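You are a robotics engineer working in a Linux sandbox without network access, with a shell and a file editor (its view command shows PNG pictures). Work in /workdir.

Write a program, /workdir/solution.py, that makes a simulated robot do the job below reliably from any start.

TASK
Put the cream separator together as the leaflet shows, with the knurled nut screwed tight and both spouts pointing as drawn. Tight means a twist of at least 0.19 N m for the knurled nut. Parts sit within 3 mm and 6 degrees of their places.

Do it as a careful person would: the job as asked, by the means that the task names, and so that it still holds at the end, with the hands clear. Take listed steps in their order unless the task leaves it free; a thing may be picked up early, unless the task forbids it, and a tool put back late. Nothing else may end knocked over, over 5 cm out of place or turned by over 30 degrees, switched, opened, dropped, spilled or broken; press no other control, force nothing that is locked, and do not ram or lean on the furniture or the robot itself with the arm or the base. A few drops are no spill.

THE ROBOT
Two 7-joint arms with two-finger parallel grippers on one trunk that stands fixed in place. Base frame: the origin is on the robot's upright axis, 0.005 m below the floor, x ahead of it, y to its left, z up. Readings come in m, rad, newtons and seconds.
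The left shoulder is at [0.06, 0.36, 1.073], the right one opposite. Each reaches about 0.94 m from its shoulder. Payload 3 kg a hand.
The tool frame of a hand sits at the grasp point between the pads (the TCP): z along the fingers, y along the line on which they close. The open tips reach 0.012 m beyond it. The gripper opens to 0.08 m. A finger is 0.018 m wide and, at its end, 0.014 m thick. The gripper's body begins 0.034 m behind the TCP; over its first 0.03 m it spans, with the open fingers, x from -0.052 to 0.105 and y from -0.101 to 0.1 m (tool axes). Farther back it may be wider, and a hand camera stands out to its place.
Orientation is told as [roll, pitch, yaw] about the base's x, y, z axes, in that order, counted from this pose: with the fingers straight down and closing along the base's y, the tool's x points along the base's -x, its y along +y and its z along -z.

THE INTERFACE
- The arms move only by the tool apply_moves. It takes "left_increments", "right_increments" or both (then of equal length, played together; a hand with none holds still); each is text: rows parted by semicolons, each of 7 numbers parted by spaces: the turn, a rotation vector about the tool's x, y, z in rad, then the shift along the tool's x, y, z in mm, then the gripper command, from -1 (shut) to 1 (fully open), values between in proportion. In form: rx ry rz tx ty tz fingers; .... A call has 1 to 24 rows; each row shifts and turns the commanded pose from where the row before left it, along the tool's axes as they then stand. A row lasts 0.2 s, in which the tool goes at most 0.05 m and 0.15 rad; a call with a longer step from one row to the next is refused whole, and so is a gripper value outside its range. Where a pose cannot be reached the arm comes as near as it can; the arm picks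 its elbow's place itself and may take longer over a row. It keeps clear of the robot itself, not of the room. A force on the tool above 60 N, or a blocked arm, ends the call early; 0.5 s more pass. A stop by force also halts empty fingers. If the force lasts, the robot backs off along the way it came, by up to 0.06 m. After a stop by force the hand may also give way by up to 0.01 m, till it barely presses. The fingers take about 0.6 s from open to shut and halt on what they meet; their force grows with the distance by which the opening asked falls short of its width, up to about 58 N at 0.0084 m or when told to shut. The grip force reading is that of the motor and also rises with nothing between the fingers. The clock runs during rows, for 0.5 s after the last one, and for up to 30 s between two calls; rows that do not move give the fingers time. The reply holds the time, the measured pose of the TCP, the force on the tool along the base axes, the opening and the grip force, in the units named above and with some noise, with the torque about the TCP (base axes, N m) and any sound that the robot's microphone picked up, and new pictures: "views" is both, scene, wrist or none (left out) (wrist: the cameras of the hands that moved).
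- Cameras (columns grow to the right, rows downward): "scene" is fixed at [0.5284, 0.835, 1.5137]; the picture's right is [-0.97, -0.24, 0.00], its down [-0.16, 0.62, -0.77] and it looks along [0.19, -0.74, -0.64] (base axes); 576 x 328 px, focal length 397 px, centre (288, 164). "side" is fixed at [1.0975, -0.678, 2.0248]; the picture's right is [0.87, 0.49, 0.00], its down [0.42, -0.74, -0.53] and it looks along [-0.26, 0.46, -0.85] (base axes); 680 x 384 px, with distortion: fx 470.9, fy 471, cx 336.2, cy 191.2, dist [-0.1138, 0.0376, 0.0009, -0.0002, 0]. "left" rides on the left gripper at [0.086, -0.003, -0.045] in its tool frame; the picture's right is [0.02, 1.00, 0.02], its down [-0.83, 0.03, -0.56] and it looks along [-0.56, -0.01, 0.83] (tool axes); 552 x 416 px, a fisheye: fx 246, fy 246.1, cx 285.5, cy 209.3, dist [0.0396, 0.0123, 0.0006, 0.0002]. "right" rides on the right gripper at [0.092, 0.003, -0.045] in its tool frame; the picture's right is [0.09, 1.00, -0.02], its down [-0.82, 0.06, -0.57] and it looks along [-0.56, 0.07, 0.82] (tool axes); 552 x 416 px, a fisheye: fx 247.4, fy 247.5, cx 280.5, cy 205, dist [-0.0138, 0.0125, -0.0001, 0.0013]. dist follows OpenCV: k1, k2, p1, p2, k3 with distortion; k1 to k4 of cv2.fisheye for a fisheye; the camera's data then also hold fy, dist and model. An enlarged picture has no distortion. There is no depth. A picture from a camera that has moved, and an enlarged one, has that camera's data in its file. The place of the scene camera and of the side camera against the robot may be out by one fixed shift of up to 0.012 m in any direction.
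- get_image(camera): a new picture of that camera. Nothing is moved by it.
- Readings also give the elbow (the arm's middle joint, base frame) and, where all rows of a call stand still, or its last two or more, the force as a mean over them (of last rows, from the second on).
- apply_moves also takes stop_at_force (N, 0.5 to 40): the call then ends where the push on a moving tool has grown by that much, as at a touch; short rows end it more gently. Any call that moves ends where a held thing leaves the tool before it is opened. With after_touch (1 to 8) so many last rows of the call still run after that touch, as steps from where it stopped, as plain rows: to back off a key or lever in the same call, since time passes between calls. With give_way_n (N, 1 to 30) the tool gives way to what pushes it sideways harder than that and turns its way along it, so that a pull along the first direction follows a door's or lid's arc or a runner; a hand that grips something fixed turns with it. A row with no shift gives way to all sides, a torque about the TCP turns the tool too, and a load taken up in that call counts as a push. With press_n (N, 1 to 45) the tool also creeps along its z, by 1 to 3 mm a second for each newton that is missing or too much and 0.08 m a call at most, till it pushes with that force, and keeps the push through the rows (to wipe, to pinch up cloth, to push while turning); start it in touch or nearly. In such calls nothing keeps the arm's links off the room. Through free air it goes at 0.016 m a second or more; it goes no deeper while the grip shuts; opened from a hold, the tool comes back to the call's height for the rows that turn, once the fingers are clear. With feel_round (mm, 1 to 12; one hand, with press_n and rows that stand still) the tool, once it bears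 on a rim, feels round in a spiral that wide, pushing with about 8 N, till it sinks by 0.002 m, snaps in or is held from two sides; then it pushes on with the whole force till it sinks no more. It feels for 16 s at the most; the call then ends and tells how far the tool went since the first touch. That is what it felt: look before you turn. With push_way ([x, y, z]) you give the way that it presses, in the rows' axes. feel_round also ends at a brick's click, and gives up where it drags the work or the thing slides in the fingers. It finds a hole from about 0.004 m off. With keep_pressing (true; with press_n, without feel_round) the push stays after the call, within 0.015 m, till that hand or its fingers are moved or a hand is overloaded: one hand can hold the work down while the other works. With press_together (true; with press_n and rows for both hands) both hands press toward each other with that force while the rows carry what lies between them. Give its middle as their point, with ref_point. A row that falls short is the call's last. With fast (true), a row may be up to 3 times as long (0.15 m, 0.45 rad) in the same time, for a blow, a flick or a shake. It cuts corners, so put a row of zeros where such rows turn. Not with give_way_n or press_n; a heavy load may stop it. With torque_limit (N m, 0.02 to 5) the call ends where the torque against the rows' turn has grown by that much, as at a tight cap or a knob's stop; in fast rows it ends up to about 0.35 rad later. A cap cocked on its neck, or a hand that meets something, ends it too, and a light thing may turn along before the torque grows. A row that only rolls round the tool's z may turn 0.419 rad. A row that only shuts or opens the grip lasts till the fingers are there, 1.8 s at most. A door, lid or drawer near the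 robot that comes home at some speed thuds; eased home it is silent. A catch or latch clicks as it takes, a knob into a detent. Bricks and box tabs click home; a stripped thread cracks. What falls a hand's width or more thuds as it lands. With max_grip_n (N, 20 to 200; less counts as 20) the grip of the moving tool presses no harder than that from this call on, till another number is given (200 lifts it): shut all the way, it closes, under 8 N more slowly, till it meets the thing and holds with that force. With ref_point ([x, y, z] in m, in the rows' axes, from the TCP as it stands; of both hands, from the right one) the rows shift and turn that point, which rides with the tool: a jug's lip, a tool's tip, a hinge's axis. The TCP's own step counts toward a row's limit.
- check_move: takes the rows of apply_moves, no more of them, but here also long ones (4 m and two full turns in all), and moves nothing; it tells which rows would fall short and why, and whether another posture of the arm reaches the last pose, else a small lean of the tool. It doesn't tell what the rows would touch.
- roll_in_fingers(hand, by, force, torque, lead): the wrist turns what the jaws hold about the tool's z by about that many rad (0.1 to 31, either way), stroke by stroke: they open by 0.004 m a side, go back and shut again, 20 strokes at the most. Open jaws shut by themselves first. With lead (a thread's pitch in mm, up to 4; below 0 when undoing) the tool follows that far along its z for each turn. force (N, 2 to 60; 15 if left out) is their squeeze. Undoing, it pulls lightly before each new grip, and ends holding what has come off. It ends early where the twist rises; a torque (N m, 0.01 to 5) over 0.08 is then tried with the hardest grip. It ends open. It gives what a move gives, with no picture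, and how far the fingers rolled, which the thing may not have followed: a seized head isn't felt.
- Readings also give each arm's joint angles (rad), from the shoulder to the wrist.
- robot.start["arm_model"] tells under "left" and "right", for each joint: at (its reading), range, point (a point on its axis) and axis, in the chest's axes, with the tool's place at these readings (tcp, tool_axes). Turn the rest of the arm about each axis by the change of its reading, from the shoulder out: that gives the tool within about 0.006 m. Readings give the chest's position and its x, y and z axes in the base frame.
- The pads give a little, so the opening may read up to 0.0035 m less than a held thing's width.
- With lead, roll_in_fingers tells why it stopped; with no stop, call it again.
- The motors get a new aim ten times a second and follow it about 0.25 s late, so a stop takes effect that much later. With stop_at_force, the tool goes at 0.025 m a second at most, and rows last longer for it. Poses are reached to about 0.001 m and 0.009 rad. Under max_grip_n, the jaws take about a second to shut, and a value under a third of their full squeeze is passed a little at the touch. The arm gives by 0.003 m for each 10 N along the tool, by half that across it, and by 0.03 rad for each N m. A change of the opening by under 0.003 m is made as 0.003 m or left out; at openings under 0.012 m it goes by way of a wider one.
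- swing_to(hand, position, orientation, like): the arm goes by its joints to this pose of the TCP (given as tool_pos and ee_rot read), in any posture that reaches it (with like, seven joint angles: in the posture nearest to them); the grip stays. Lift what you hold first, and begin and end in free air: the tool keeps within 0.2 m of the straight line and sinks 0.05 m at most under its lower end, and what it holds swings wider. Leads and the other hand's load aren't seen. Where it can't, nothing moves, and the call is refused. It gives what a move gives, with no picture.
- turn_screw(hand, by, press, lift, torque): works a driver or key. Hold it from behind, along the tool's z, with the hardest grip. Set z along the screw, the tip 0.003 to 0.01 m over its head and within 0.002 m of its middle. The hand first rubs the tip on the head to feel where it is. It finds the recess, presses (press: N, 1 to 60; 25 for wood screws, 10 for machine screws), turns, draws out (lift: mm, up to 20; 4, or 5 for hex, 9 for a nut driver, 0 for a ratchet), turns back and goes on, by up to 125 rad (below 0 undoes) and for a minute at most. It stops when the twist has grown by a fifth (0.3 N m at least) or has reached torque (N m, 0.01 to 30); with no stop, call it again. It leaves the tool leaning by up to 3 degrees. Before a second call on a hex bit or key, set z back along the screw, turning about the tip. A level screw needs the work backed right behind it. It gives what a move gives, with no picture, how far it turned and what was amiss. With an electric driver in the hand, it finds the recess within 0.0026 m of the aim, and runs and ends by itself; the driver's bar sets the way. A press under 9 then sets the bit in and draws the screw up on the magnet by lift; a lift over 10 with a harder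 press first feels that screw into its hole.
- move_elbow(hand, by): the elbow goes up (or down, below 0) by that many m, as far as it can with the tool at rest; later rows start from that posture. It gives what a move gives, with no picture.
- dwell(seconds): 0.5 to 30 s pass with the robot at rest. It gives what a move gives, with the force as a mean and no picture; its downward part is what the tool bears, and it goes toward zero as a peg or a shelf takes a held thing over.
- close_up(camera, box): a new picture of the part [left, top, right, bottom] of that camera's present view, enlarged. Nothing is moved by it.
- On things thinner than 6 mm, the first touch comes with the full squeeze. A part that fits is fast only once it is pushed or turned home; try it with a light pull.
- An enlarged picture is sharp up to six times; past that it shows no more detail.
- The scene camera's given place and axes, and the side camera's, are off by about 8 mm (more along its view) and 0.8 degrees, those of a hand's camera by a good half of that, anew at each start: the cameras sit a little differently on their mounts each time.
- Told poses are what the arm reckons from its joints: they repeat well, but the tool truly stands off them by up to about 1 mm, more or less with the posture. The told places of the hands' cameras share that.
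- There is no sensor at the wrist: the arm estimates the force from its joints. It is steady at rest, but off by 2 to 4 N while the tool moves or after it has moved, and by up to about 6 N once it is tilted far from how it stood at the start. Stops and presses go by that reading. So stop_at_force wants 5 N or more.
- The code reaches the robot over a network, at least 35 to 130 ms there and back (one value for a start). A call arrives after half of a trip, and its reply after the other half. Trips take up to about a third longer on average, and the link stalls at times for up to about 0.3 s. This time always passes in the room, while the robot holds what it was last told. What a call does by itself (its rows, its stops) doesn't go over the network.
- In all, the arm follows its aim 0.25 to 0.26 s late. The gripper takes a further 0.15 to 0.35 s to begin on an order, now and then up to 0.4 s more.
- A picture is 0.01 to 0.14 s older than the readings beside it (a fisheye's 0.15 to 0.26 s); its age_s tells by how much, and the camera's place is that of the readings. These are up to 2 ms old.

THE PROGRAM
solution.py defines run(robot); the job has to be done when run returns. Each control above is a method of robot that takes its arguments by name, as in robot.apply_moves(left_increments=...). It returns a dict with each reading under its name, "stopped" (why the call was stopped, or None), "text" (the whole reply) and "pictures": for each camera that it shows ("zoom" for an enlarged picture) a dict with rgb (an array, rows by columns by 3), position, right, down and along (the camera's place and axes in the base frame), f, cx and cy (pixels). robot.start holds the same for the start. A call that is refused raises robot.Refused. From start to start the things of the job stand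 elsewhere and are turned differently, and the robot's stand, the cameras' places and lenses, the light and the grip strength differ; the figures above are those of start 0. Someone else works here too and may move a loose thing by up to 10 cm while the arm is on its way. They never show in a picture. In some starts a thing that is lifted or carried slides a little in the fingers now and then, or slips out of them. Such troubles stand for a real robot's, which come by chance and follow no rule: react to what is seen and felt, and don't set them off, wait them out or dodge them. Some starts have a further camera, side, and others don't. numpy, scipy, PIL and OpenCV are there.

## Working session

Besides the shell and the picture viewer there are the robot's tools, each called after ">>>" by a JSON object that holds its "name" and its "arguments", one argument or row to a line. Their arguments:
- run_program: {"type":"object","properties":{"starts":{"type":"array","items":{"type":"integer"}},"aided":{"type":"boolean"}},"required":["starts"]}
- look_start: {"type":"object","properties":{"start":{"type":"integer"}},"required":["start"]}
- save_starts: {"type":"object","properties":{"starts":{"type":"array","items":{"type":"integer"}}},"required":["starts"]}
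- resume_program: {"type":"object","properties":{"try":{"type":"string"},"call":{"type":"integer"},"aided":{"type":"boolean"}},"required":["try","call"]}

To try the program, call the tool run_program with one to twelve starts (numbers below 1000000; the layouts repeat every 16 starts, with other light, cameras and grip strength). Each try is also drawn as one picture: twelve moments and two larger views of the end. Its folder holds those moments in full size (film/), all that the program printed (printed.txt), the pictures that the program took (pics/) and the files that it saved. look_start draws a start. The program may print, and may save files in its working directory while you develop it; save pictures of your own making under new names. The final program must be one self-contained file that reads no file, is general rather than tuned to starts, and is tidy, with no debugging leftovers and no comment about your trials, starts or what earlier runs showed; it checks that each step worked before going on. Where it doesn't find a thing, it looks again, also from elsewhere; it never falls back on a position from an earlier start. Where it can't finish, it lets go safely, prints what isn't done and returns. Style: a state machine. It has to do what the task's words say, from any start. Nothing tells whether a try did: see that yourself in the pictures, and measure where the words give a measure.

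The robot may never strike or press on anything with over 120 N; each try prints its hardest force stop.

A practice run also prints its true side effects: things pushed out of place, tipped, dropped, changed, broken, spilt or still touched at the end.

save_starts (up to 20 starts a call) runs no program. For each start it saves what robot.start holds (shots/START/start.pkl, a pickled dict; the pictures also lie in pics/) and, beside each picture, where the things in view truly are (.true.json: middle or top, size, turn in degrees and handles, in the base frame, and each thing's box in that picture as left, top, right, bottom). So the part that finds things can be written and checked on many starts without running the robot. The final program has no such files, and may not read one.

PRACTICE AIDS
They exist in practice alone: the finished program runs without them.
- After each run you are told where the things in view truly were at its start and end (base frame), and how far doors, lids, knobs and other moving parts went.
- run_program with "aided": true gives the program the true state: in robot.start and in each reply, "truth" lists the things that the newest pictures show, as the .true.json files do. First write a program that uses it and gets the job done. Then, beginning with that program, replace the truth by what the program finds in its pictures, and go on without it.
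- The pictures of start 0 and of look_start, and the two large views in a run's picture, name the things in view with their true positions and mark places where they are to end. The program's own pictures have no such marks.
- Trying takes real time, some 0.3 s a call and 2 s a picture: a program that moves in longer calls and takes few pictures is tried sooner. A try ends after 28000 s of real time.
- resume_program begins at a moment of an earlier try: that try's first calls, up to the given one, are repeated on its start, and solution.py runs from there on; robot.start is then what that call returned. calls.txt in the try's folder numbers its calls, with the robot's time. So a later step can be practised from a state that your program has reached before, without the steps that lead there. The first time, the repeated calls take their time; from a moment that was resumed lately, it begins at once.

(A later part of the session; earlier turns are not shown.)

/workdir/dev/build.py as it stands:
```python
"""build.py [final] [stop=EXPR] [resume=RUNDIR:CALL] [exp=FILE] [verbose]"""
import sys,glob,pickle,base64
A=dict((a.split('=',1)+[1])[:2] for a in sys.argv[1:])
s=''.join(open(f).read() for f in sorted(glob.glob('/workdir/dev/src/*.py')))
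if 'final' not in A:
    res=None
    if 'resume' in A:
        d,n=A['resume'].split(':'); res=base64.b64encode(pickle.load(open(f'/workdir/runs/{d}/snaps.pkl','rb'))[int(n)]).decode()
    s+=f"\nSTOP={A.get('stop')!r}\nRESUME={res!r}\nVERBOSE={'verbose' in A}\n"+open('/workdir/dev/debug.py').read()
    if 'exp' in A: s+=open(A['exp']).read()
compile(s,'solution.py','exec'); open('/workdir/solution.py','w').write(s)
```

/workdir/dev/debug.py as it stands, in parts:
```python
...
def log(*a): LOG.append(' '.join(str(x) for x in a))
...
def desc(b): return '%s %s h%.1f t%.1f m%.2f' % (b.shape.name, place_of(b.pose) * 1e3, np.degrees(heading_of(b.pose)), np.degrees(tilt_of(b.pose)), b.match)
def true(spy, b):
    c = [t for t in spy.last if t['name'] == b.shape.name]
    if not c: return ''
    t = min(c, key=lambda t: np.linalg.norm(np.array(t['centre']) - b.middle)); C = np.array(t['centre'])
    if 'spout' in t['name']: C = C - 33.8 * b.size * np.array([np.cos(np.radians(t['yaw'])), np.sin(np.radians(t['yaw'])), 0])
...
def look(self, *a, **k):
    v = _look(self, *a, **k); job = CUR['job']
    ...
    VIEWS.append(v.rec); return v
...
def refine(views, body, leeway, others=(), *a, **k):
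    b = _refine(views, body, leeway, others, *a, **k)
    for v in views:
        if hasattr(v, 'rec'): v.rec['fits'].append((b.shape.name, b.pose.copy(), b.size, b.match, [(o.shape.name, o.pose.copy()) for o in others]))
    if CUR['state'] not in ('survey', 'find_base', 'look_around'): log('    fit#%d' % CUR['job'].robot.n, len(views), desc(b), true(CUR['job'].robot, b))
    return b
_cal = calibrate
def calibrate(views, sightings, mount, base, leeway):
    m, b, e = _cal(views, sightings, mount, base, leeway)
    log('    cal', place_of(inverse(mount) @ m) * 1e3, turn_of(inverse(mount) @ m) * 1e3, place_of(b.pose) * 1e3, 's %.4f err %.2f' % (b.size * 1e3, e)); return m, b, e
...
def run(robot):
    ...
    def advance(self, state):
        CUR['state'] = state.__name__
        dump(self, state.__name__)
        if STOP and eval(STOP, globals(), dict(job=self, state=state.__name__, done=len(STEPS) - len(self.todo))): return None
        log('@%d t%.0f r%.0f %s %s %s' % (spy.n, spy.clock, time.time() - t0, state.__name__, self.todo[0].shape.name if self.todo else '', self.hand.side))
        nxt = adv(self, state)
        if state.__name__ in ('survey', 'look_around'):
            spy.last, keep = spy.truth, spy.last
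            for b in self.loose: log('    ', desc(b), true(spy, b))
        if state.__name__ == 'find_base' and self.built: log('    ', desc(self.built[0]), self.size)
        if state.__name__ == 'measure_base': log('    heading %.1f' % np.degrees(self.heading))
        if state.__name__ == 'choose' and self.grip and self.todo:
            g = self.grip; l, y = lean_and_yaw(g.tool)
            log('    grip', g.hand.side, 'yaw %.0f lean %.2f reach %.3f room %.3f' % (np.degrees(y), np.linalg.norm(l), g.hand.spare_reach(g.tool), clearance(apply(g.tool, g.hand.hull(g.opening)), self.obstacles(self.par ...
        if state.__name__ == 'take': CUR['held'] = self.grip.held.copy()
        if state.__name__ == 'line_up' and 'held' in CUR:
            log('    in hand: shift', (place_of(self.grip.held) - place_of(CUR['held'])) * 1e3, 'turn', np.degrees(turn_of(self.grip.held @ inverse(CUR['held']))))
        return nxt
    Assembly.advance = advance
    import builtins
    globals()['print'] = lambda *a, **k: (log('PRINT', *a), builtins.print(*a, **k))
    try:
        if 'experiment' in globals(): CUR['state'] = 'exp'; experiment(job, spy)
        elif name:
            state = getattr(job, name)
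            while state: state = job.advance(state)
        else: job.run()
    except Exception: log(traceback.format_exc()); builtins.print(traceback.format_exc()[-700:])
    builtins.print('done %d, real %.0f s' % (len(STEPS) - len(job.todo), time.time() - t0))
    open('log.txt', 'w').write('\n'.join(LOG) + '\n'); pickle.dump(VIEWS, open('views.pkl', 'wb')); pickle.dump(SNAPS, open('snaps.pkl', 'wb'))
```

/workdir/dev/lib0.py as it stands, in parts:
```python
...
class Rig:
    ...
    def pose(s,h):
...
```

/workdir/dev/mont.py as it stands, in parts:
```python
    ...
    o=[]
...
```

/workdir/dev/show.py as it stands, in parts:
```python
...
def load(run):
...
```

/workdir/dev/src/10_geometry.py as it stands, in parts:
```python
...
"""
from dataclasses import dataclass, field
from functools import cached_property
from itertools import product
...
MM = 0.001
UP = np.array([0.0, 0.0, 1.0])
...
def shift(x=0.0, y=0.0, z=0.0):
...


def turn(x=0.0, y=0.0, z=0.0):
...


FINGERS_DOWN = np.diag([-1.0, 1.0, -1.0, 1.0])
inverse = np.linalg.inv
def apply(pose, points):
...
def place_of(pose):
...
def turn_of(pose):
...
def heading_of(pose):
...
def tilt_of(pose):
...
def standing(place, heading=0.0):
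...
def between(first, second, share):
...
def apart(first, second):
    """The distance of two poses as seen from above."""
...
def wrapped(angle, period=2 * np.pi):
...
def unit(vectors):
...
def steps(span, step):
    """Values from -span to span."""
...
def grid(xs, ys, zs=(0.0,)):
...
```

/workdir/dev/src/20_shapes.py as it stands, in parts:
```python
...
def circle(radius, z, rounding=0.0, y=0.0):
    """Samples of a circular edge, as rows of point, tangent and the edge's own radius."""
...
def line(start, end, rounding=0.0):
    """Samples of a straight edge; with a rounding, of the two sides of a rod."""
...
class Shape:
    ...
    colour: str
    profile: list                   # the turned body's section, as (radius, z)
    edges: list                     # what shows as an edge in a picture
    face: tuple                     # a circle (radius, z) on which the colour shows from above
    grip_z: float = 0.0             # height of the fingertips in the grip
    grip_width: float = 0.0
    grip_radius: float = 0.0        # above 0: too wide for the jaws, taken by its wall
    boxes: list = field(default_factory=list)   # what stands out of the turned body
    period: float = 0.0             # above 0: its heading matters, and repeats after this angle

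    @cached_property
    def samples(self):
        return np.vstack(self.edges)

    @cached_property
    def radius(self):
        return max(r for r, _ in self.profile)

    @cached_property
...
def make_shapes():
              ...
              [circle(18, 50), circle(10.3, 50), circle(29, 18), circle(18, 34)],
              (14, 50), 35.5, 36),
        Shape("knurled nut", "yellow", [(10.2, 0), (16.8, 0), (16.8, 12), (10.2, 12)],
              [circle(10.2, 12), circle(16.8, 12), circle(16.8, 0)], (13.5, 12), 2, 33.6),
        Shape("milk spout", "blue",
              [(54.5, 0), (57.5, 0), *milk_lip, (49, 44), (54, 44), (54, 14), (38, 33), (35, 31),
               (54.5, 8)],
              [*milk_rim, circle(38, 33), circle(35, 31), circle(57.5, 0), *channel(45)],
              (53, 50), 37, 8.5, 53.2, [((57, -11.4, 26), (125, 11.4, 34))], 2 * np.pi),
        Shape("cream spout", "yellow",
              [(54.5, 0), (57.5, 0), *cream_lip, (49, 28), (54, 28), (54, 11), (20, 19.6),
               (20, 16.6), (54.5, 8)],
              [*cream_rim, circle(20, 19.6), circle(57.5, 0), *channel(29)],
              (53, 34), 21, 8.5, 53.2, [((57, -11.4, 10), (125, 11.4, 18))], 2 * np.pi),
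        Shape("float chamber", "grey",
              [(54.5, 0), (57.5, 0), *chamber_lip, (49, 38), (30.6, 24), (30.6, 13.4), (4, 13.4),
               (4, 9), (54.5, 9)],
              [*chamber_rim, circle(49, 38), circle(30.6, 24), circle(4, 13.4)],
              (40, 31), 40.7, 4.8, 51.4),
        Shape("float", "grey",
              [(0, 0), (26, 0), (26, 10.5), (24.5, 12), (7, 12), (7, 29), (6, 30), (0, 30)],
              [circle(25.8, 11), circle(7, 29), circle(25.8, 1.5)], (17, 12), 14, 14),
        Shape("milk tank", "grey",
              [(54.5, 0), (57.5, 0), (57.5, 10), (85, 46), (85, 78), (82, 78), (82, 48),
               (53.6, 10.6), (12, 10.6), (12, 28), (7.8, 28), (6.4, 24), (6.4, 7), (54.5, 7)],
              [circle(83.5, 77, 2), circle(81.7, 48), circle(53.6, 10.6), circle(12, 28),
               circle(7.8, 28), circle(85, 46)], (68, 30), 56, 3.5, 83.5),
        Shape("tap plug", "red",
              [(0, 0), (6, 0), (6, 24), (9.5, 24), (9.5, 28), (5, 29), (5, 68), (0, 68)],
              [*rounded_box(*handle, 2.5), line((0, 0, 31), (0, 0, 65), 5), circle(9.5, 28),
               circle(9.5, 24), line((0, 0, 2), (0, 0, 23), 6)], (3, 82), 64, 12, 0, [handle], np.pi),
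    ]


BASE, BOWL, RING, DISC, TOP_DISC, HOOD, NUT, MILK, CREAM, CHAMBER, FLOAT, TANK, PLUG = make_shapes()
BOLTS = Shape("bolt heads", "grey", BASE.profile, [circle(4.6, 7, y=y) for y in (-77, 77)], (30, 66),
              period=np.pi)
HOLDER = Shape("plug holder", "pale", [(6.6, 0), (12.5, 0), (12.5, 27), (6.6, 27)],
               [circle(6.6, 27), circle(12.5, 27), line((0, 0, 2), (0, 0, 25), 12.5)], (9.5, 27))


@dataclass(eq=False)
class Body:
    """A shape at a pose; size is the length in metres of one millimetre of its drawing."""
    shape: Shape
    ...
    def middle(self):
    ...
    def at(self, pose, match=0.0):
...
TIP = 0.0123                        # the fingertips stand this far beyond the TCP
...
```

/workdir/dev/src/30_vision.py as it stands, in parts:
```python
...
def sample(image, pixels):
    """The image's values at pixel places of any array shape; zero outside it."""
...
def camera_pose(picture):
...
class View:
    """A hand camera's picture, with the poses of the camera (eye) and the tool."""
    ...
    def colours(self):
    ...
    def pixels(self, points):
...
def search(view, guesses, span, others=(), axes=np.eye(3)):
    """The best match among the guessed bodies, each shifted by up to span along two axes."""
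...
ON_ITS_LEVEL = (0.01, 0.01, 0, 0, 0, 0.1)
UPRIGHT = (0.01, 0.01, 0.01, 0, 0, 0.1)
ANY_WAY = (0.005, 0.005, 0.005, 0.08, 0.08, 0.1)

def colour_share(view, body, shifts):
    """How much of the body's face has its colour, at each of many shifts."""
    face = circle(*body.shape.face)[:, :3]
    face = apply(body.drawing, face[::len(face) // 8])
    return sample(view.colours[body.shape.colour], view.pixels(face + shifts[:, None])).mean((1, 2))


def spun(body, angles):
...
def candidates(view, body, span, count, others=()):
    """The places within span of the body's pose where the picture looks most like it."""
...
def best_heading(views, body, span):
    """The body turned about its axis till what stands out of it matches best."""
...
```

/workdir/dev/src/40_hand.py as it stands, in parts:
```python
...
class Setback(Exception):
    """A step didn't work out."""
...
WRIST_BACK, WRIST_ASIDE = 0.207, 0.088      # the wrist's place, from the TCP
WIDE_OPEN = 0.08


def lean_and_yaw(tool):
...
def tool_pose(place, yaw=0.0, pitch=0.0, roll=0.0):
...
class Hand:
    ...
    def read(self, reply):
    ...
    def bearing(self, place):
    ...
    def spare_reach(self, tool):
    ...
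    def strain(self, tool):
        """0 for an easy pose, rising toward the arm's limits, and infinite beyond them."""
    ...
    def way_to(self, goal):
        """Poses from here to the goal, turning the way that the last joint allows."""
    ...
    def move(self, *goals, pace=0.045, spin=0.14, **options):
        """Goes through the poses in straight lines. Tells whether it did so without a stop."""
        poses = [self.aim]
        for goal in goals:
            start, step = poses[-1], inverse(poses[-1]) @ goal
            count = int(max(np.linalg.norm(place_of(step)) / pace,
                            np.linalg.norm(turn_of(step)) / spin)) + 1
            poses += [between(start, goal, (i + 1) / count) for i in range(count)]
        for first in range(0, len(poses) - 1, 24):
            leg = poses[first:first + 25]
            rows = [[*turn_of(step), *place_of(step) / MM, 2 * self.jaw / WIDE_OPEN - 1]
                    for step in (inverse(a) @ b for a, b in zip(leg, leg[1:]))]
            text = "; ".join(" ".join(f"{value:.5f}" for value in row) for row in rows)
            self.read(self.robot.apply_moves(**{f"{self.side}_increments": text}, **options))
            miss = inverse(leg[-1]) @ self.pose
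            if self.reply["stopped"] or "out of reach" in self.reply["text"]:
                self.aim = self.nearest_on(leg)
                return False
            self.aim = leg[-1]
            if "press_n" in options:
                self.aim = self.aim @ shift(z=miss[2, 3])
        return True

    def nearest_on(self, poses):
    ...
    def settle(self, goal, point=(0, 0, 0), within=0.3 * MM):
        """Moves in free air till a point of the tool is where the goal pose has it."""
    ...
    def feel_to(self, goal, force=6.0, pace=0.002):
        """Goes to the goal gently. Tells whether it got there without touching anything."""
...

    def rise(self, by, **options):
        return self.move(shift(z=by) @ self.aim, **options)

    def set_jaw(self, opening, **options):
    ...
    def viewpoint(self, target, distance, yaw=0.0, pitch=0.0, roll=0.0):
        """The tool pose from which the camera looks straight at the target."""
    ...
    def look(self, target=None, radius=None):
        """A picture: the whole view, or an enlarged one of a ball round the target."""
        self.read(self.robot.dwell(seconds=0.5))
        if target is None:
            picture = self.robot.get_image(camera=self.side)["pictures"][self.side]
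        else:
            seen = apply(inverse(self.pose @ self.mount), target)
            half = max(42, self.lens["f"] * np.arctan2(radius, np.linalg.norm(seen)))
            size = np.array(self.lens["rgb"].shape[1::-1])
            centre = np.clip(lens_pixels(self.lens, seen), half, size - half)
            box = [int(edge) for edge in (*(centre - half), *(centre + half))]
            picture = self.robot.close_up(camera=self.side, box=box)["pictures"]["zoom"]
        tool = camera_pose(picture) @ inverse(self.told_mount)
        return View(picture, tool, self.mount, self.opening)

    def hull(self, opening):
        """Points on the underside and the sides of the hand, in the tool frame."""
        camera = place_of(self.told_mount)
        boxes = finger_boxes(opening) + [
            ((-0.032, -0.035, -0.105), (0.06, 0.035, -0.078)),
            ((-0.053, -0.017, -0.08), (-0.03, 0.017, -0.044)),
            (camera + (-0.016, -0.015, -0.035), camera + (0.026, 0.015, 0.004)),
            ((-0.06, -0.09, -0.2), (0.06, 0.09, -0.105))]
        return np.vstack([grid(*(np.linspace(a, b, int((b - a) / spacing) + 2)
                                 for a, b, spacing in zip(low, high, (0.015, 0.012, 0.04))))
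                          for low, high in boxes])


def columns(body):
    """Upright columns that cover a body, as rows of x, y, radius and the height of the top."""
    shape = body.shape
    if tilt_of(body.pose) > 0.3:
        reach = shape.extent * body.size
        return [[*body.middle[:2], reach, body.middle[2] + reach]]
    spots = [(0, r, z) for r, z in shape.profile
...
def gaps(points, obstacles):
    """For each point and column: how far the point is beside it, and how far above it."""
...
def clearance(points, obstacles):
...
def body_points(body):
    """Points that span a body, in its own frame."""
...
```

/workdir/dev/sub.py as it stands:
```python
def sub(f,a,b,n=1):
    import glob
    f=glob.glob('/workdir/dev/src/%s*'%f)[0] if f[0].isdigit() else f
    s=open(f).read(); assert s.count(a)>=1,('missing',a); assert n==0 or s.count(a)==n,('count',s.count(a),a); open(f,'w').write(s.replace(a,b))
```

```bash
cd /workdir/dev && cp -r src src_v1 && python3 - <<'EOF'
from sub import sub
sub('10','from dataclasses import dataclass, field\n','import time\nfrom dataclasses import dataclass, field\n')
# shapes
sub('20',"    period: float = 0.0             # above 0: its heading matters, and repeats after this angle\n",
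"    period: float = 0.0             # above 0: its heading matters, and repeats after this angle\n    lean: float = 0.75              # how far the hand may lean when it holds the part\n")
sub('20',"(53, 50), 37, 8.5","(53, 50), 41.5, 8.5")
sub('20',"(40, 31), 40.7, 4.8","(40, 31), 41, 4.8")
sub('20',"(17, 12), 14, 14),","(17, 12), 14, 14, lean=0.45),")
sub('20',"(3, 82), 64, 12, 0, [handle], np.pi),","\n              (3, 82), 64, 12, 0, [handle], np.pi, 0.375),")
sub('20',"line((0, 0, 2), (0, 0, 23), 6)], \n","line((0, 0, 2), (0, 0, 23), 6)],\n")
sub('20','''12.5)], (9.5, 27))
''','''12.5)], (9.5, 27))
PLAN = Shape("leaflet's view from above", "red", [(0, 0), (86.5, 0), (0, 0.1)],
             [circle(86.5, 0), circle(81.5, 0),
              *(line((x, 0, 0), (x, y, 0)) for x in (-6.7, 6.7) for y in (-20, 20))],
             (3, 0), period=np.pi)
''')
# hand
sub('40','''        self.read(self.robot.dwell(seconds=0.5))
''','''        time.sleep(PICTURE_AGE)
''')
sub('40',"WIDE_OPEN = 0.08\n","WIDE_OPEN = 0.08\nPICTURE_AGE = 0.4                   # the arm has to stand still this long before a picture\n")
sub('40','''            miss = inverse(leg[-1]) @ self.pose
''','')
sub('40','''            self.aim = leg[-1]
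            if "press_n" in options:
                self.aim = self.aim @ shift(z=miss[2, 3])
        return True
''','''            self.aim = leg[-1]
        return True
''')
sub('40','''    def rise(self''','''    def press_down(self, force, rows, **options):
        way = (self.aim[:3, :3].T @ -UP).tolist()
        self.move(*[self.aim] * rows, press_n=force, push_way=way, **options)
        self.aim = self.pose

    def rise(self''')
sub('40','''                          for low, high in boxes])
''','''                          for low, high in boxes])

    def forearm(self, tool):
        """Points under the wrist and the forearm, in the base frame."""
        toward = unit(apply(inverse(tool), self.shoulder) * (1, 1, 0))
        wrist = apply(tool, toward * WRIST_ASIDE - UP * WRIST_BACK)
        frame = standing(wrist, self.bearing(wrist)) @ turn(y=0.2)
        return apply(frame, grid(np.arange(-0.2, 0.05, 0.04), (-0.07, 0, 0.07), (-0.06,)))
''')
EOF
cat > src/50_job.py <<'EOF'
# ---------------------------------------------------------------------------------------------
# The job
# ---------------------------------------------------------------------------------------------

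@dataclass(eq=False)
class Step:
    """One picture of the leaflet. Heights are those of the part's foot, in mm over the table."""
    shape: Shape
    onto: Shape                     # the part that centres it
    seat: float
    clear: float                    # above this height it passes over all that is built


STEPS = [
    Step(BOWL, BASE, 72, 88),
    Step(RING, BOWL, 80.4, 158),
    *(Step(DISC, BOWL, 82 + 4.35 * i, 146) for i in range(4)),
    Step(TOP_DISC, BOWL, 99.4, 146),
    Step(HOOD, BOWL, 84, 146),
    Step(NUT, BOWL, 134, 146),
    Step(MILK, BASE, 66, 146),
    Step(CREAM, MILK, 112, 146),
    Step(CHAMBER, CREAM, 142, 148),
    Step(FLOAT, CHAMBER, 155.4, 188),
    Step(TANK, CHAMBER, 182, 188),
    Step(PLUG, TANK, 186, 261),
]
BASE_RIM, RING_RELEASE, THREAD_START, TUBE_TOP = 72, 96, 139, 146
LEVELS = {DISC: 19, TOP_DISC: 19, RING: 19, NUT: 10, PLUG: 10, HOLDER: 10}  # on the drying board
ALL_LEVELS = np.array([0, 10, 19])
USUAL_TABLE = 0.74
SURVEY_SPOTS = [(0.6, 0.15), (0.86, 0.15), (0.86, 0.45), (0.6, 0.45)]       # mirrored on the right
RING_LEAN = 0.5                     # keeps the hand off the bowl's tube when it lays the ring in
NUT_TORQUE, NUT_PITCH = 0.32, 1.5   # well over the 0.19 N m asked, as the torque reading is coarse
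SEEN = 0.35                         # the least match that counts as having seen a thing
MOST_SETBACKS = 8                   # in one step


@dataclass(eq=False)
class Grip:
    hand: Hand
    tool: np.ndarray                # the tool's pose when the jaws shut
    held: np.ndarray                # the part's pose in the tool frame
    opening: float                  # the jaws' opening on the way in
    width: float = 0.0              # their opening on the part; 0 while they don't hold it


class Assembly:
    """The state machine. Each state is a method that returns the next state."""

    def __init__(self, robot):
        self.robot = robot
        self.hands = [Hand(robot, "right"), Hand(robot, "left")]
        self.hand = self.hands[0]
        self.size, self.table = MM, USUAL_TABLE
        self.heading = 0.0          # of the base
        self.rails = None           # heading of the rails that the ring lies on
        self.drawn = {}             # headings on the leaflet, counted from the base's
        self.todo = list(STEPS)
        self.built, self.loose, self.fixtures = [], [], []
        self.part = self.grip = self.goal = None
        self.setbacks, self.failed_grips = 0, []

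    def run(self):
        state = self.find_base
        while state:
            state = self.advance(state)

    def advance(self, state):
        try:
            return state()
        except (Setback, self.robot.Refused) as trouble:
            print(f"{state.__name__}: {trouble}")
            self.setbacks += 1
            if state == self.finish:
                return None
            return self.recover if self.setbacks <= MOST_SETBACKS else self.finish

    # ----- Helpers -----

    @property
    def step(self):
        return self.todo[0]

    @property
    def holding(self):
        return bool(self.grip and self.grip.width and self.hand.opening > 0.5 * self.grip.width)

    def obstacles(self, without=None, floor=0.0):
        rows = [[0.7, 0.0, 2.0, self.table + floor]]
        for body in self.built + self.loose:
            if body is not without:
                rows += columns(body)
        return np.array(rows + self.fixtures)

    def neighbours(self, body):
        return [other for other in self.built + self.loose
                if other is not self.part and apart(other.pose, body.pose) < 0.2]

    def use(self, hand):
        """Makes this the working hand and gets the other one out of its way."""
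        for other in self.hands:
            if other is not hand and apart(other.aim, other.rest) > 0.02:
                self.hand = other
                self.travel(other.rest)
        self.hand = hand

    def nearest_hand(self, place):
        return min(self.hands, key=lambda hand: np.linalg.norm(hand.shoulder - place)
                   - 0.05 * (hand is self.hand))

    def travel(self, goal):
        """Takes the hand to the goal, higher than any loose part and over all else in between."""
        hand = self.hand
        points = hand.hull(hand.opening)
        if self.holding:
            points = np.vstack([points, apply(self.grip.held, body_points(self.part))])
        obstacles = self.obstacles(floor=90 * self.size)
        way = hand.way_to(goal)
        heights = []
        for tool in way:
            beside, above = gaps(np.vstack([apply(tool, points), hand.forearm(tool)]), obstacles)
            heights.append(tool[2, 3] + max(0.0, 0.02 - above[beside < 0.02].min()))
        index = np.arange(len(way))
        heights = (heights - 0.03 * np.maximum(abs(index[:, None] - index) - 1, 0)).max(1)
        way = [shift(z=z - tool[2, 3]) @ tool for tool, z in zip(way, heights)]
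        if not hand.move(*way, goal):
            raise Setback(f"the {hand.side} arm was stopped on its way")

    def view_of(self, target, distance, radius, yaw=0.0, pitch=0.0):
        """Goes to look at a target, from as near to the asked side as the arm reaches."""
        hand = self.hand
        poses = [hand.viewpoint(target, distance, hand.bearing(target) + yaw * share, pitch - back)
                 for share in (1, 0.7, 0.4, 0) for back in np.arange(0, 0.85 - 0.5 * share, 0.05)]
        hand.jaw = WIDE_OPEN
        self.travel(next((tool for tool in poses if hand.strain(tool) < 0.6), poses[-1]))
        return hand.look(target, radius)

    def tool_at(self, height):
        """The tool's pose with the held part on the separator's axis, its foot at that height."""
        return self.goal @ shift(z=height * self.size) @ inverse(self.grip.held)

    def foot_height(self):
        return ((self.hand.pose @ self.grip.held)[2, 3] - self.goal[2, 3]) / self.size

    # ----- Getting to know the scene -----

    def find_base(self):
        self.use(self.hands[0])
        for y in (-0.05, -0.25, 0.12):
            spot = np.array([0.72, y + 0.01 * self.setbacks, self.table])
            view = self.view_of(spot, 0.52, 0.27, -0.4, 0.2)
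            found = [body for size in np.arange(0.88, 1.13, 0.04) * MM
                     for body in candidates(view, Body(BASE, standing(spot), size), 0.3, 1)]
            best = best_of(found, 0.45)
            if best:
                self.built, self.size = [best], best.size
                return self.measure_base
        raise Setback("the separator's base wasn't found")

    def measure_base(self):
        """A hand views the base from several sides and touches its rim, which calibrates it."""
        self.use(next(hand for hand in self.hands if hand.base is None))
        hand, base = self.hand, self.built[0]
        first = hand is self.hands[0]
        views, sightings = [], []
        for yaw, pitch, distance in ((0, 0.3, 0.34), (1.3, 0, 0.21), (0.7, -0.3, 0.3),
                                     (0, 0, 0.18), (-0.7, -0.3, 0.3), (-1.3, 0, 0.21)):
            view = self.view_of(apply(base.drawing, UP * 55), distance, 0.025 + 0.25 * distance,
                                yaw + 0.05 * self.setbacks, pitch)
            sizes = base.size * (1 + steps(0.06 if views else 0.12, 0.02))
            seen = search(view, [Body(BASE, base.pose, size) for size in sizes], 0.025)
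            seen = refine([view], seen, UPRIGHT)
            if seen.match > SEEN:
                base = seen if first and not views else base
                views.append(view)
                sightings.append(seen)
        if len(views) < 4:
            raise Setback("the base wasn't seen well enough")
        size_leeway = 0.05 if first else 0.0002
        _, base, error = calibrate(views, sightings, hand.told_mount, base,
                                   (0.01, 0.01, 0.01, size_leeway))
        if error > 2:
            raise Setback("the views of the base don't agree")
        self.built = [base]
        rim = self.touch_rim(base)
        base.pose[2, 3] = rim - BASE_RIM * base.size
        hand.mount, base, _ = calibrate(views, sightings, hand.told_mount, base,
                                        (0.01, 0.01, 0, size_leeway))
        base.pose[2, 3] = rim - BASE_RIM * base.size
        hand.base, self.built, self.size = base, [base], base.size
        if not first:
            return self.survey
        for view in views:
            view.eye = view.tool @ hand.mount
        bolts = best_heading(views, Body(BOLTS, base.pose, base.size), np.pi / 2)
        bolts = refine(views, bolts, (0.0005, 0.0005, 0.0005, 0, 0, 0.1))
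        self.heading, self.table = heading_of(bolts.pose), base.pose[2, 3]
        return self.read_leaflet

    def touch_rim(self, base):
        """The height of the base's rim, felt with the shut fingertips."""
        hand = self.hand
        toward = standing(apply(base.drawing, UP * BASE_RIM), hand.bearing(place_of(base.pose)))
        spot = apply(toward, (-52 * base.size - 0.006, 0, TIP))
        tool = tool_pose(spot, heading_of(toward) - hand.outward * np.pi / 2)
        if hand.spare_reach(tool) < 0.005:
            return self.hands[0].base.top - 16 * base.size if self.hands[0].base else toward[2, 3]
        hand.jaw = 0.0
        self.travel(shift(z=0.02) @ tool)
        for _ in range(3):
            touched = not hand.feel_to(shift(z=-0.008) @ tool)
            if not touched or hand.pose[2, 3] < spot[2] + 0.006:
                break
        height = hand.pose[2, 3] - TIP
        hand.rise(0.04)
        if not touched:
            raise Setback("the base's rim wasn't felt")
        return height

    def read_leaflet(self):
        """Finds the leaflet's view from above and reads the spouts' directions off it."""
        behind = standing(place_of(self.built[0].pose), self.heading)
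        for y, yaw, pitch in ((-0.08, -0.3, 0), (0.0, 0.3, 0.2), (-0.2, -0.7, 0.2), (0.15, 0, -0.2)):
            sheet = behind @ shift(0.28, y, 0.04) @ turn(y=-np.pi / 3)
            view = self.view_of(place_of(sheet), 0.42, 0.16, yaw + 0.1 * self.setbacks, pitch)
            plan = best_of([body for size in np.arange(0.24, 0.35, 0.015) * MM
                            for body in candidates(view, Body(PLAN, sheet, size), 0.2, 1)], 0.25)
            if plan is None:
                continue
            view = self.view_of(plan.middle, 0.3, 0.05, yaw, pitch)
            sizes = plan.size * (1 + steps(0.08, 0.02))
            plan = search(view, [Body(PLAN, plan.pose, size) for size in sizes], 0.012)
            plan = refine([view], plan, (0.01, 0.01, 0.01, 0.02, 0.05, 0.15), (), (5, 4, 2.5, 2))
            drawn = {shape: drawn_direction(view, plan, shape.colour) for shape in (MILK, CREAM)}
            if plan.match > SEEN and None not in drawn.values():
                self.drawn = {**drawn, PLUG: np.pi / 2}
                face = apply(plan.pose, grid(np.arange(0, 0.3, 0.05), np.arange(-0.04, 0.42, 0.04)))
                self.fixtures += [[x + 0.025, y, 0.04, z] for x, y, z in face]
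                return self.measure_base
        raise Setback("the spouts' directions couldn't be read off the leaflet")

    def survey(self):
        """Looks the table over and notes where each loose part lies."""
        wanted = [step.shape for step in self.todo] + [HOLDER]
        found = []
        for hand in sorted(self.hands, key=lambda hand: hand is not self.hand):
            self.use(hand)
            for x, y in SURVEY_SPOTS:
                spot = np.array([x, y * hand.outward - 0.02, self.table])
                view = self.view_of(spot + UP * 0.03, 0.48, 0.21, -hand.bearing(spot), 1.04 - 1.15 * x)
                for shape in dict.fromkeys(wanted):
                    guess = Body(shape, standing(spot + UP * LEVELS.get(shape, 0) * self.size), self.size)
                    found += candidates(view, guess, 0.22, wanted.count(shape) + 1, self.built)
        self.loose = []
        for body in sorted(found, key=lambda body: -body.match):
            if body.shape in wanted and body.match > SEEN and stands_free(body, self.loose + self.built):
                wanted.remove(body.shape)
                self.loose.append(body)
        discs = [place_of(body.pose) for body in self.loose if body.shape is DISC]
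        if self.rails is None:
            if len(discs) < 2:
                raise Setback("the drying board wasn't found")
            self.rails = np.median([np.arctan2(b[1] - a[1], b[0] - a[0])
                                    for a, b in product(discs, discs) if b[1] > a[1]])
            board = [apply(standing(disc, self.rails), (0, -0.036, 0)) for disc in discs]
            self.fixtures += [[x, y, 0.085, self.table + 0.004] for x, y, _ in board]
        return self.choose

    def look_for(self):
        """Looks for the part that is due: round its last place first, then all over the table."""
        shape = self.step.shape
        spots = [np.array([x, y * side, self.table]) for x, y in SURVEY_SPOTS for side in (-1, 1)]
        if self.part and self.part.shape is shape:
            spots.insert(0, np.array([*self.part.middle[:2], self.table]))
            self.loose = [body for body in self.loose if body is not self.part]
        for spot in sorted(spots, key=lambda spot: np.linalg.norm(spot - spots[0])):
            self.use(self.nearest_hand(spot))
            view = self.view_of(spot + UP * 0.02, 0.42, 0.19, 0.5 * np.sin(2 * self.setbacks - 2), 0.25)
            found = [body for level in ALL_LEVELS * self.size for body in candidates(
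                view, Body(shape, standing(spot + UP * level), self.size), 0.22, 5, self.built)]
            best = best_of([body for body in found if stands_free(body, self.loose + self.built)], 0.45)
            if best:
                self.part = best
                self.loose.append(best)
                return self.choose
        raise Setback(f"the {shape.name} wasn't found")

    # ----- Taking a part -----

    def grips(self, hand, part):
        """Ways to take a standing part, each with a cost."""
        shape = part.shape
        opening = min(WIDE_OPEN, shape.grip_width * part.size + (0.012 if shape is RING else 0.016))
        fingers = shift(z=TIP) @ FINGERS_DOWN
        yaws = np.radians(np.arange(0, 360, 7.5))
        if shape in (RING, PLUG):
            yaws = (self.rails + np.pi / 2 if shape is RING else heading_of(part.pose)) + yaws[::24]
        for yaw in yaws:
            centre = standing(apply(part.drawing, UP * shape.grip_z), yaw)
            if not shape.grip_radius:
                for lean in steps(shape.lean, 0.075):
                    height = TIP * np.cos(lean) + 0.008 * abs(np.sin(lean))
                    tool = centre @ shift(z=height) @ turn(y=lean) @ FINGERS_DOWN
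                    yield 3 * abs(lean), Grip(hand, tool, inverse(tool) @ part.pose, opening)
                continue
            for side in (-1, 1):
                wall = centre @ shift(y=side * shape.grip_radius * part.size)
                if shape is RING:
                    held = inverse(wall @ turn(x=-side * RING_LEAN) @ fingers) @ part.pose
                    yield 0, Grip(hand, wall @ fingers, held, opening)
                elif not shape.period or abs(wrapped(yaw + side * np.pi / 2 - heading_of(part.pose))) > 0.55:
                    for lean in np.arange(0, 0.31, 0.05):
                        yield 12 * lean, Grip(hand, wall @ turn(x=-side * lean) @ fingers,
                                              inverse(wall @ fingers) @ part.pose, opening)

    def plan_seating(self, grip):
        """What it costs to put the gripped part on, and the heading at which that is best done."""
        hand, step = grip.hand, self.step
        drawn = self.heading + self.drawn.get(step.shape, 0.0)
        options = []
        for off in np.radians(np.arange(-180, 180, 15)):
            axis = standing(place_of(hand.base.pose), drawn + off)
            tools = [axis @ shift(z=height * self.size) @ inverse(grip.held)
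                     for height in (step.seat - 3, step.clear + 30)]
            cost = max(hand.strain(tool) for tool in tools)
            cost += 0.1 * abs(hand.twist(tools[0]) - hand.twist(grip.tool))
            if step.shape.period and abs(wrapped(off, step.shape.period)) > 0.01:
                cost += 3 + abs(wrapped(off, step.shape.period))
            options.append((cost, drawn + off))
        return min(options)

    def plan_grip(self, part):
        """The best grip that has room, or None. One that can't reach the seat comes last."""
        obstacles = self.obstacles(part)
        obstacles = obstacles[gaps(part.middle[None], obstacles)[0][0] < 0.35]
        options = [(cost + max(hand.strain(grip.tool), hand.strain(shift(z=0.12) @ grip.tool))
                    + 0.2 * (hand is not self.hand), grip)
                   for hand in self.hands for cost, grip in self.grips(hand, part)]
        best, least = None, np.inf
        for cost, grip in sorted(options, key=lambda option: option[0]):
            if cost >= least:
                break
            points = np.vstack([apply(grip.tool, grip.hand.hull(grip.opening)), grip.hand.forearm(grip.tool)])
            room = clearance(points, obstacles)
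            if room < 0.003:
                continue
            cost += 0.02 / min(room, 0.012) - 0.02 / 0.012
            cost += 2 * sum(np.linalg.norm(turn_of(inverse(tool) @ grip.tool)) < 0.5
                            for tool in self.failed_grips)
            if cost < least and part.shape is self.step.shape:
                cost += min(self.plan_seating(grip)[0], 8)
            if cost < least:
                best, least = grip, cost
        return best

    def choose(self):
        """Picks the next part and its grip; where there is no room, a neighbour to move away."""
        if not self.todo:
            return self.finish
        parts = [body for body in self.loose if body.shape is self.step.shape]
        if not parts:
            return self.look_for
        parts.sort(key=lambda body: apart(body.pose, self.built[0].pose))
        in_the_way = [body for body in self.loose if body not in parts and body.shape is not HOLDER
                      and apart(body.pose, parts[0].pose) < 0.08 + body.shape.extent * body.size]
        for part in parts + sorted(in_the_way, key=lambda body: -body.top):
            self.part, self.grip = part, self.plan_grip(part)
            if self.grip:
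                return self.approach
        raise Setback(f"the {self.step.shape.name} can't be reached")

    def approach(self):
        """Goes over the part and measures its place from two heights."""
        part, grip, hand = self.part, self.grip, self.grip.hand
        self.use(hand)
        hand.jaw = WIDE_OPEN
        levels = hand.base.pose[2, 3] + ALL_LEVELS * self.size
        others = self.neighbours(part)
        seen, views = part, []
        for go, height, span in ((self.travel, 0.08, 0.02), (hand.move, 0.02, 0.006)):
            go(shift(z=part.top + TIP + height - grip.tool[2, 3]) @ grip.tool)
            views.append(hand.look(seen.middle, 0.8 * part.shape.extent * part.size + span + 0.005))
            seen = search(views[-1], spun(seen, steps(0.1 * bool(part.shape.period), 0.05)), span, others)
            seen = refine(views[-1:], seen, UPRIGHT, others)
            if seen.match < SEEN:
                raise Setback(f"the {part.shape.name} is no longer where it was")
        seen = refine(views, seen, UPRIGHT, others)
        level = levels[abs(levels - seen.pose[2, 3]).argmin()]
        if abs(level - seen.pose[2, 3]) < 0.003:
            sight = seen.middle - place_of(views[-1].eye)
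            seen.pose[:3, 3] += sight * (level - seen.pose[2, 3]) / sight[2]
            seen = refine(views, seen, ON_ITS_LEVEL, others, (2.5, 2))
        grip.tool = seen.pose @ inverse(part.pose) @ grip.tool
        if part.shape.grip_z < 0 and level < levels[-1]:
            raised = shift(z=0.0005 - part.shape.grip_z * part.size) @ grip.tool
            grip.tool, grip.held = raised, inverse(raised) @ grip.tool @ grip.held
        strayed = np.linalg.norm(seen.middle - part.middle) > 0.006
        part.pose = seen.pose
        return self.choose if strayed else self.take

    def take(self):
        part, grip, hand = self.part, self.grip, self.hand
        width = part.shape.grip_width * part.size
        self.failed_grips.append(grip.tool)
        hand.jaw = grip.opening
        hand.settle(shift(z=part.top + TIP + 0.004 - grip.tool[2, 3]) @ grip.tool, within=0.5 * MM)
        if not (hand.feel_to(grip.tool, 8, 0.005) or hand.feel_to(grip.tool, 8)):
            if hand.pose[2, 3] > grip.tool[2, 3] + 0.0015:
                raise Setback(f"the hand met something on its way to the {part.shape.name}")
        if part.shape is RING:
            hand.set_jaw(width - 0.0012, max_grip_n=200)    # squeezed harder, it goes out of round
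        else:
            hand.set_jaw(0, max_grip_n=200 if part.shape.grip_radius else 40)
        if not max(width - 0.005, 0.0007) < hand.opening < width + 0.003:
            raise Setback(f"the {part.shape.name} isn't between the fingers")
        grip.width = hand.opening
        self.loose.remove(part)
        if part.shape in (DISC, TOP_DISC):
            self.fixtures.append([*part.pose[:2, 3], 0.015, part.pose[2, 3] + 0.02])    # its peg
        if not hand.rise(0.03, pace=0.01):
            raise Setback(f"the {part.shape.name} didn't come up with the hand")
        return self.carry

    # ----- Putting it on -----

    def carry(self):
        cost, heading = self.plan_seating(self.grip)
        if self.part.shape is not self.step.shape or cost == np.inf:
            return self.set_down
        self.goal = standing(place_of(self.hand.base.pose), heading)
        self.travel(self.tool_at(self.step.clear + 25))
        return self.line_up

    def measure_in_hand(self):
        """Finds how the part sits in the fingers, which may have changed since it was gripped."""
        part, grip, hand = self.part, self.grip, self.hand
        part.pose = hand.pose @ grip.held
        if part.shape.grip_radius:
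            view = hand.look()
        else:
            view = hand.look(part.middle, part.shape.extent * part.size + 0.012)
        fits = []
        for pivot in (0, 0.12, -0.12, 0.25, -0.25, 0.4, -0.4):
            guess = part.at(view.tool @ turn(y=pivot) @ grip.held)
            seen = search(view, [guess], 0.012, axes=view.eye[:3, :3])
            if part.shape.period > np.pi:
                seen = best_heading([view], refine([view], seen, ANY_WAY), 0.15)
            fits.append(refine([view], seen, ANY_WAY, (), (6, 4, 2.5, 2)))
            if fits[0].match > 0.55:
                break
        seen = best_of(fits, 0.3)
        if seen is None:
            raise Setback(f"the {part.shape.name} isn't seen in the hand")
        part.pose, grip.held = seen.pose, inverse(view.tool) @ seen.pose

    def line_up(self):
        """Measures the held part and, where the fit is close, the part that it goes onto."""
        part, hand = self.part, self.hand
        if not self.holding:
            raise Setback(f"the {part.shape.name} has left the fingers")
        if part.shape is RING:
            return self.lay_ring
        self.measure_in_hand()
        if not part.shape.grip_radius:
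            onto = next(body for body in self.built if body.shape is self.step.onto)
            others = [part] + [body for body in self.built if body is not onto]
            view = hand.look(onto.middle, min(0.8 * onto.shape.extent * onto.size + 0.012, 0.075))
            seen = refine([view], search(view, [onto], 0.003, others), ON_ITS_LEVEL, others)
            if seen.match > 0.3:
                self.goal[:2, 3] = seen.pose[:2, 3]
        return self.set_down if hand.strain(self.tool_at(self.step.seat)) == np.inf else self.lower

    def lowest_foot(self):
        """How far down the held part goes before the gripper's body meets the bowl's tube."""
        points = apply(inverse(self.grip.held), self.hand.hull(self.hand.opening))
        over_tube = points[np.hypot(points[:, 0], points[:, 1]) < 0.017, 2]
        return TUBE_TOP + (0.003 - over_tube.min(initial=0.06)) / self.size

    def lower(self):
        """Feels the part down onto its seat. Where it catches, it is turned and shifted a little."""
        shape, hand, step = self.part.shape, self.hand, self.step
        end = {DISC: max(self.lowest_foot(), step.seat + 7), NUT: THREAD_START}.get(shape, step.seat)
        hand.settle(self.tool_at(step.clear + 3), place_of(self.grip.held))
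        for attempt in range(8):
            hand.feel_to(self.tool_at(end - 2.5 * (shape is not DISC)), pace=0.004)
            height = self.foot_height()
            if height < end + 1.8:
                return self.let_go
            if not self.holding:
                break
            hand.rise(0.003)
            if not shape.period:
                self.goal = self.goal @ turn(z=-0.23 * np.sign(hand.twist(self.grip.tool) - hand.twist_range.mean()))
            hand.move(self.tool_at(height + 3))
        raise Setback(f"the {shape.name} didn't go down onto its seat")

    def lay_ring(self):
        """The hand can't follow the ring into the bowl, so it lets go just over the bowl's rim."""
        hand, end = self.hand, self.tool_at(RING_RELEASE)
        outward = unit(end[:3, 2] * (-1, -1, 0))
        hand.settle(shift(*0.002 * outward) @ self.tool_at(self.step.clear), (0, 0, TIP), MM)
        if not (hand.feel_to(end, pace=0.004) or hand.feel_to(end)):
            raise Setback("the hand met something on its way down with the rubber ring")
        hand.settle(end, (0, 0, TIP))
        self.release(self.grip.width + 0.0042)
        hand.move(hand.aim @ shift(z=-0.065), pace=0.02)
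        return self.check

    def release(self, opening):
        self.grip.width = 0.0
        self.hand.set_jaw(opening, max_grip_n=200)

    def let_go(self):
        shape = self.part.shape
        self.release(shape.grip_width * self.size + (0.004 if shape.grip_radius else 0.012))
        self.hand.rise(0.05, pace=0.015)
        return self.screw if shape is NUT else self.check

    def screw(self):
        """Takes the nut from straight above and turns it till the twist tells that it is tight."""
        height = (THREAD_START + NUT.grip_z) * self.size + TIP
        places = {hand: place_of(hand.base.pose) + UP * height for hand in self.hands}
        places[self.hand] = place_of(self.goal) + UP * height
        tools = {hand: tool_pose(place, hand.bearing(place) + hand.twist_range.mean())
                 for hand, place in places.items()}
        self.use(min(self.hands, key=lambda hand: hand.strain(tools[hand]) + (hand is not self.hand)))
        hand, tool = self.hand, tools[self.hand]
        hand.jaw = NUT.grip_width * self.size + 0.012
        self.travel(shift(z=0.035) @ tool)
        hand.feel_to(tool, pace=0.005)
        hand.settle(tool)
        reply = hand.read(self.robot.roll_in_fingers(hand=hand.side, by=31, force=25,
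                                                     torque=NUT_TORQUE, lead=NUT_PITCH))
        hand.aim = hand.pose
        hand.rise(0.04, pace=0.015)
        if "torque asked" not in (reply["stopped"] or ""):
            raise Setback("the knurled nut didn't come tight")
        return self.check

    # ----- Checking and putting right -----

    def inspect(self, seated, yaw):
        """Looks at a part that should be on its seat, and finds how it really sits."""
        reach = seated.shape.extent * seated.size
        view = self.view_of(seated.middle, 0.16 + 1.2 * reach, reach + 0.012, yaw)
        others = self.built
        guesses = [seated.at(shift(z=z * MM) @ seated.pose) for z in (0, 1.5, 3, 5, 7, 10)]
        if seated.shape is RING:
            guesses += [body.at(body.pose @ shift(z=0.005) @ turn(y=0.165))
                        for body in spun(seated, np.arange(12) * np.pi / 6)]
        seen = search(view, guesses, 0.008 if seated.shape in (RING, FLOAT) else 0.002, others)
        if seated.shape.period > np.pi:
            seen = best_heading([view], seen, 0.3)
        return refine([view], seen, ANY_WAY, others)

    def sits_right(self, seen, seated):
        shape = seen.shape
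        twist = heading_of(seen.pose) - self.heading - self.drawn.get(shape, 0.0)
        return (seen.match > SEEN and np.linalg.norm(seen.middle - seated.middle) < 0.0026
                and tilt_of(seen.pose) < 0.06
                and (not shape.period or abs(wrapped(twist, shape.period)) < 0.05))

    def check(self):
        part = self.part
        part.pose = self.goal @ shift(z=self.step.seat * self.size)
        fits = []
        for yaw in (np.clip(self.hand.twist(self.hand.aim), -1.5, 1.5), 0.6, -0.6):
            fits.append(self.inspect(part, yaw))
            if self.sits_right(fits[-1], part):
                self.built.append(part)
                self.todo.pop(0)
                self.part, self.setbacks, self.failed_grips = None, 0, []
                return self.choose
        seen = best_of(fits, 0.25)
        if seen is None:
            raise Setback(f"the {part.shape.name} isn't seen on its seat")
        part.pose = seen.pose
        self.setbacks += 1
        if self.setbacks > MOST_SETBACKS:
            return self.finish
        if part.shape is RING:
            return self.tuck_ring
        part.pose = standing(place_of(seen.pose), heading_of(seen.pose))
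        self.loose.append(part)
        return self.choose

    def tuck_ring(self):
        """With the side of the shut fingers, pushes in the ring where it lies on the bowl's rim."""
        rim = apply(self.part.drawing, circle(RING.radius, 0)[:, :3]) - place_of(self.goal)
        spot = rim[(np.hypot(rim[:, 0], rim[:, 1]) + rim[:, 2]).argmax()]
        frame = standing(place_of(self.goal), np.arctan2(spot[1], spot[0]))
        tools = [[frame @ turn(z=off) @ shift(radius + 0.009, 0, 90 * self.size + 0.001 + TIP) @ FINGERS_DOWN
                  for radius in (np.hypot(*spot[:2]) + 0.005, 28.5 * self.size)] for off in (0, 0.4, -0.4)]
        hand, (start, end) = min(product(self.hands, tools), key=lambda way: way[0].strain(way[1][0]) > 0.8)
        self.use(hand)
        hand.jaw = 0.0
        self.travel(shift(z=0.08) @ start)
        hand.feel_to(start, pace=0.005)
        hand.settle(start)
        hand.feel_to(end, pace=0.001)
        hand.move(start, shift(z=0.08) @ start, pace=0.015)
        return self.check

    def set_down(self):
        """Stands the held part on a free spot of the table, in reach of both arms if there is one."""
        part, grip, hand = self.part, self.grip, self.hand
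        obstacles = self.obstacles()[1:]
        spots = grid(np.arange(0.52, 0.85, 0.02), steps(0.5, 0.02), (self.table,))
        room = gaps(spots, obstacles)[0].min(1) - part.radius
        distance = np.max([np.linalg.norm(spots - hand.shoulder, axis=1) for hand in self.hands], 0)
        ranking = np.argsort(distance - 3 * np.minimum(room, 0.06))
        points = np.vstack([hand.hull(grip.opening), apply(grip.held, body_points(part))])
        now = heading_of(hand.pose @ grip.held)
        for spot, off in product(spots[ranking[room[ranking] > 0.015]], sorted(steps(3, 0.5), key=abs)):
            tool = standing(spot, now + off) @ inverse(grip.held)
            if hand.strain(tool) < 0.5 and clearance(apply(tool, points), obstacles) > 0.01:
                self.travel(shift(z=0.025) @ tool)
                hand.feel_to(shift(z=-0.003) @ tool, pace=0.004)
                self.release(grip.opening)
                hand.rise(0.05, pace=0.015)
                part.pose = standing(spot, now + off)
                self.loose.append(part)
                self.setbacks += 1
                return self.choose if self.setbacks <= MOST_SETBACKS else self.finish
        raise Setback(f"there is no free spot for the {part.shape.name}")

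    def recover(self):
        """After a setback: gets the hand clear and decides where to take the job up again."""
        hand = self.hand
        if not self.holding and self.grip and self.grip.width:
            self.part.pose, self.grip.width = hand.pose @ self.grip.held, 0.0
        if self.grip and not self.holding:
            hand.set_jaw(max(hand.jaw, self.grip.opening))
        hand.rise(np.clip(self.table + 0.25 - hand.pose[2, 3], 0.0, 0.1), pace=0.015)
        if self.holding:
            return self.set_down if self.setbacks % 3 == 0 else self.carry
        if self.hands[0].base is None:
            return self.find_base
        if not self.drawn:
            return self.read_leaflet
        if self.hands[1].base is None:
            return self.measure_base
        due = self.part and self.part.shape is self.step.shape
        return self.look_for if due and self.setbacks % 3 else self.survey

    def finish(self):
        for step in self.todo:
            print(f"Not done: the {step.shape.name} isn't in its place.")
        if self.holding:
            self.set_down()
        self.use(self.hand)
        self.travel(self.hand.rest)


def run(robot):
    Assembly(robot).run()
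EOF
python3 - <<'EOF'
from sub import sub
sub('30','''def colour_share(''','''def best_of(bodies, least):
    """The body that matches best, or None where none matches that well."""
    return max((body for body in bodies if body.match > least), key=lambda body: body.match, default=None)


def stands_free(body, others):
    return all(apart(body.pose, other.pose) > 0.7 * (body.radius + other.radius) for other in others)


def colour_share(''')
sub('30','''def calibrate(''','''def drawn_direction(view, plan, colour):
    """The heading of the spout of that colour in the leaflet's view from above, or None."""
    points = np.vstack([apply(turn(z=0.011 * radius), circle(radius, 0)[:, :3]) for radius in range(94, 118)])
    weights = sample(view.colours[colour], view.pixels(apply(plan.drawing, points)))[:, 0]
    x, y, _ = weights @ unit(points)
    if 0.015 < weights.mean() < 0.06 and np.hypot(x, y) > 0.98 * weights.sum():
        return np.arctan2(y, x)
    return None


def calibrate(''')
sub('/workdir/dev/debug.py',"('survey', 'find_base', 'look_around'): log","('survey', 'find_base', 'look_for', 'measure_base') and (CUR['state'] != 'read_leaflet' or a and len(a[0]) == 4): log")
sub('/workdir/dev/debug.py',"""        if state.__name__ in ('survey', 'look_around'):""","""        if state.__name__ == 'read_leaflet': log('    drawn', [round(np.degrees(v), 1) for v in self.drawn.values()])
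        if state.__name__ == 'look_for' and self.part: log('    ', desc(self.part), true(spy, self.part))
        if state.__name__ == 'survey':""")
sub('/workdir/dev/debug.py',"        if 'experiment' in globals():","        if SKIP: job.todo = [s for s in job.todo if s.shape not in eval(SKIP)]\n        if 'experiment' in globals():")
sub('/workdir/dev/build.py',"RESUME={res!r}","SKIP={A.get('skip')!r}\\nRESUME={res!r}")
EOF
python3 build.py && cat > t2.py <<'EOF'
from show import *
import time
for s,B,h,tz in ((0,(0.7252,-0.0032),-1.3,.745),(2,(0.7125,0.0998),9.7,.746)):
    S=pickle.load(open(f'/workdir/runs/006_start{s}/pics.pkl','rb'))
    p=[x for x in S if x['tag']=='leafzoom'][0]
    view=View(p,camera_pose(p)@shift(z=-1),shift(z=1),0.08)
    sheet=standing((*B,tz),np.radians(h))@shift(0.28,-0.08,0.04)@turn(y=-np.pi/3)
    t=time.time()
    f=[body for size in np.arange(0.24, 0.35, 0.015) * MM for body in candidates(view, Body(PLAN, sheet, size), 0.2, 1)]
    print([(round(b.size*1e3,3),round(b.match,2)) for b in f],time.time()-t)
    plan=best_of(f,0.25)
    plan = search(view, [Body(PLAN, plan.pose, size) for size in plan.size * (1 + steps(0.08, 0.02))], 0.012)
    plan = refine([view], plan, (0.01, 0.01, 0.01, 0.02, 0.05, 0.15), (), (5, 4, 2.5, 2))
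    print(plan.match,plan.size,place_of(inverse(sheet)@plan.pose),np.degrees([drawn_direction(view,plan,c) for c in('blue','yellow')]))
EOF
python3 t2.py
```

```text
[(np.float64(0.24), np.float64(0.44)), (np.float64(0.255), np.float64(0.43)), (np.float64(0.27), np.float64(0.39)), (np.float64(0.285), np.float64(0.63)), (np.float64(0.3), np.float64(0.71)), (np.float64(0.315), np.float64(0.45)), (np.float64(0.33), np.float64(0.27)), (np.float64(0.345), np.float64(0.23))] 0.7696077823638916
0.7780110745074456 0.00029400000000000004 [-0.00666044  0.04072698  0.01062733] [ 120.00259153 -120.12465199]
[(np.float64(0.24), np.float64(0.41)), (np.float64(0.255), np.float64(0.44)), (np.float64(0.27), np.float64(0.42)), (np.float64(0.285), np.float64(0.41)), (np.float64(0.3), np.float64(0.65)), (np.float64(0.315), np.float64(0.78)), (np.float64(0.33), np.float64(0.56)), (np.float64(0.345), np.float64(0.36))] 0.6538496017456055
0.7846357078839377 0.00031500000000000007 [ 0.01149671  0.00465132 -0.01927185] [ 120.58336322 -119.54553508]
```

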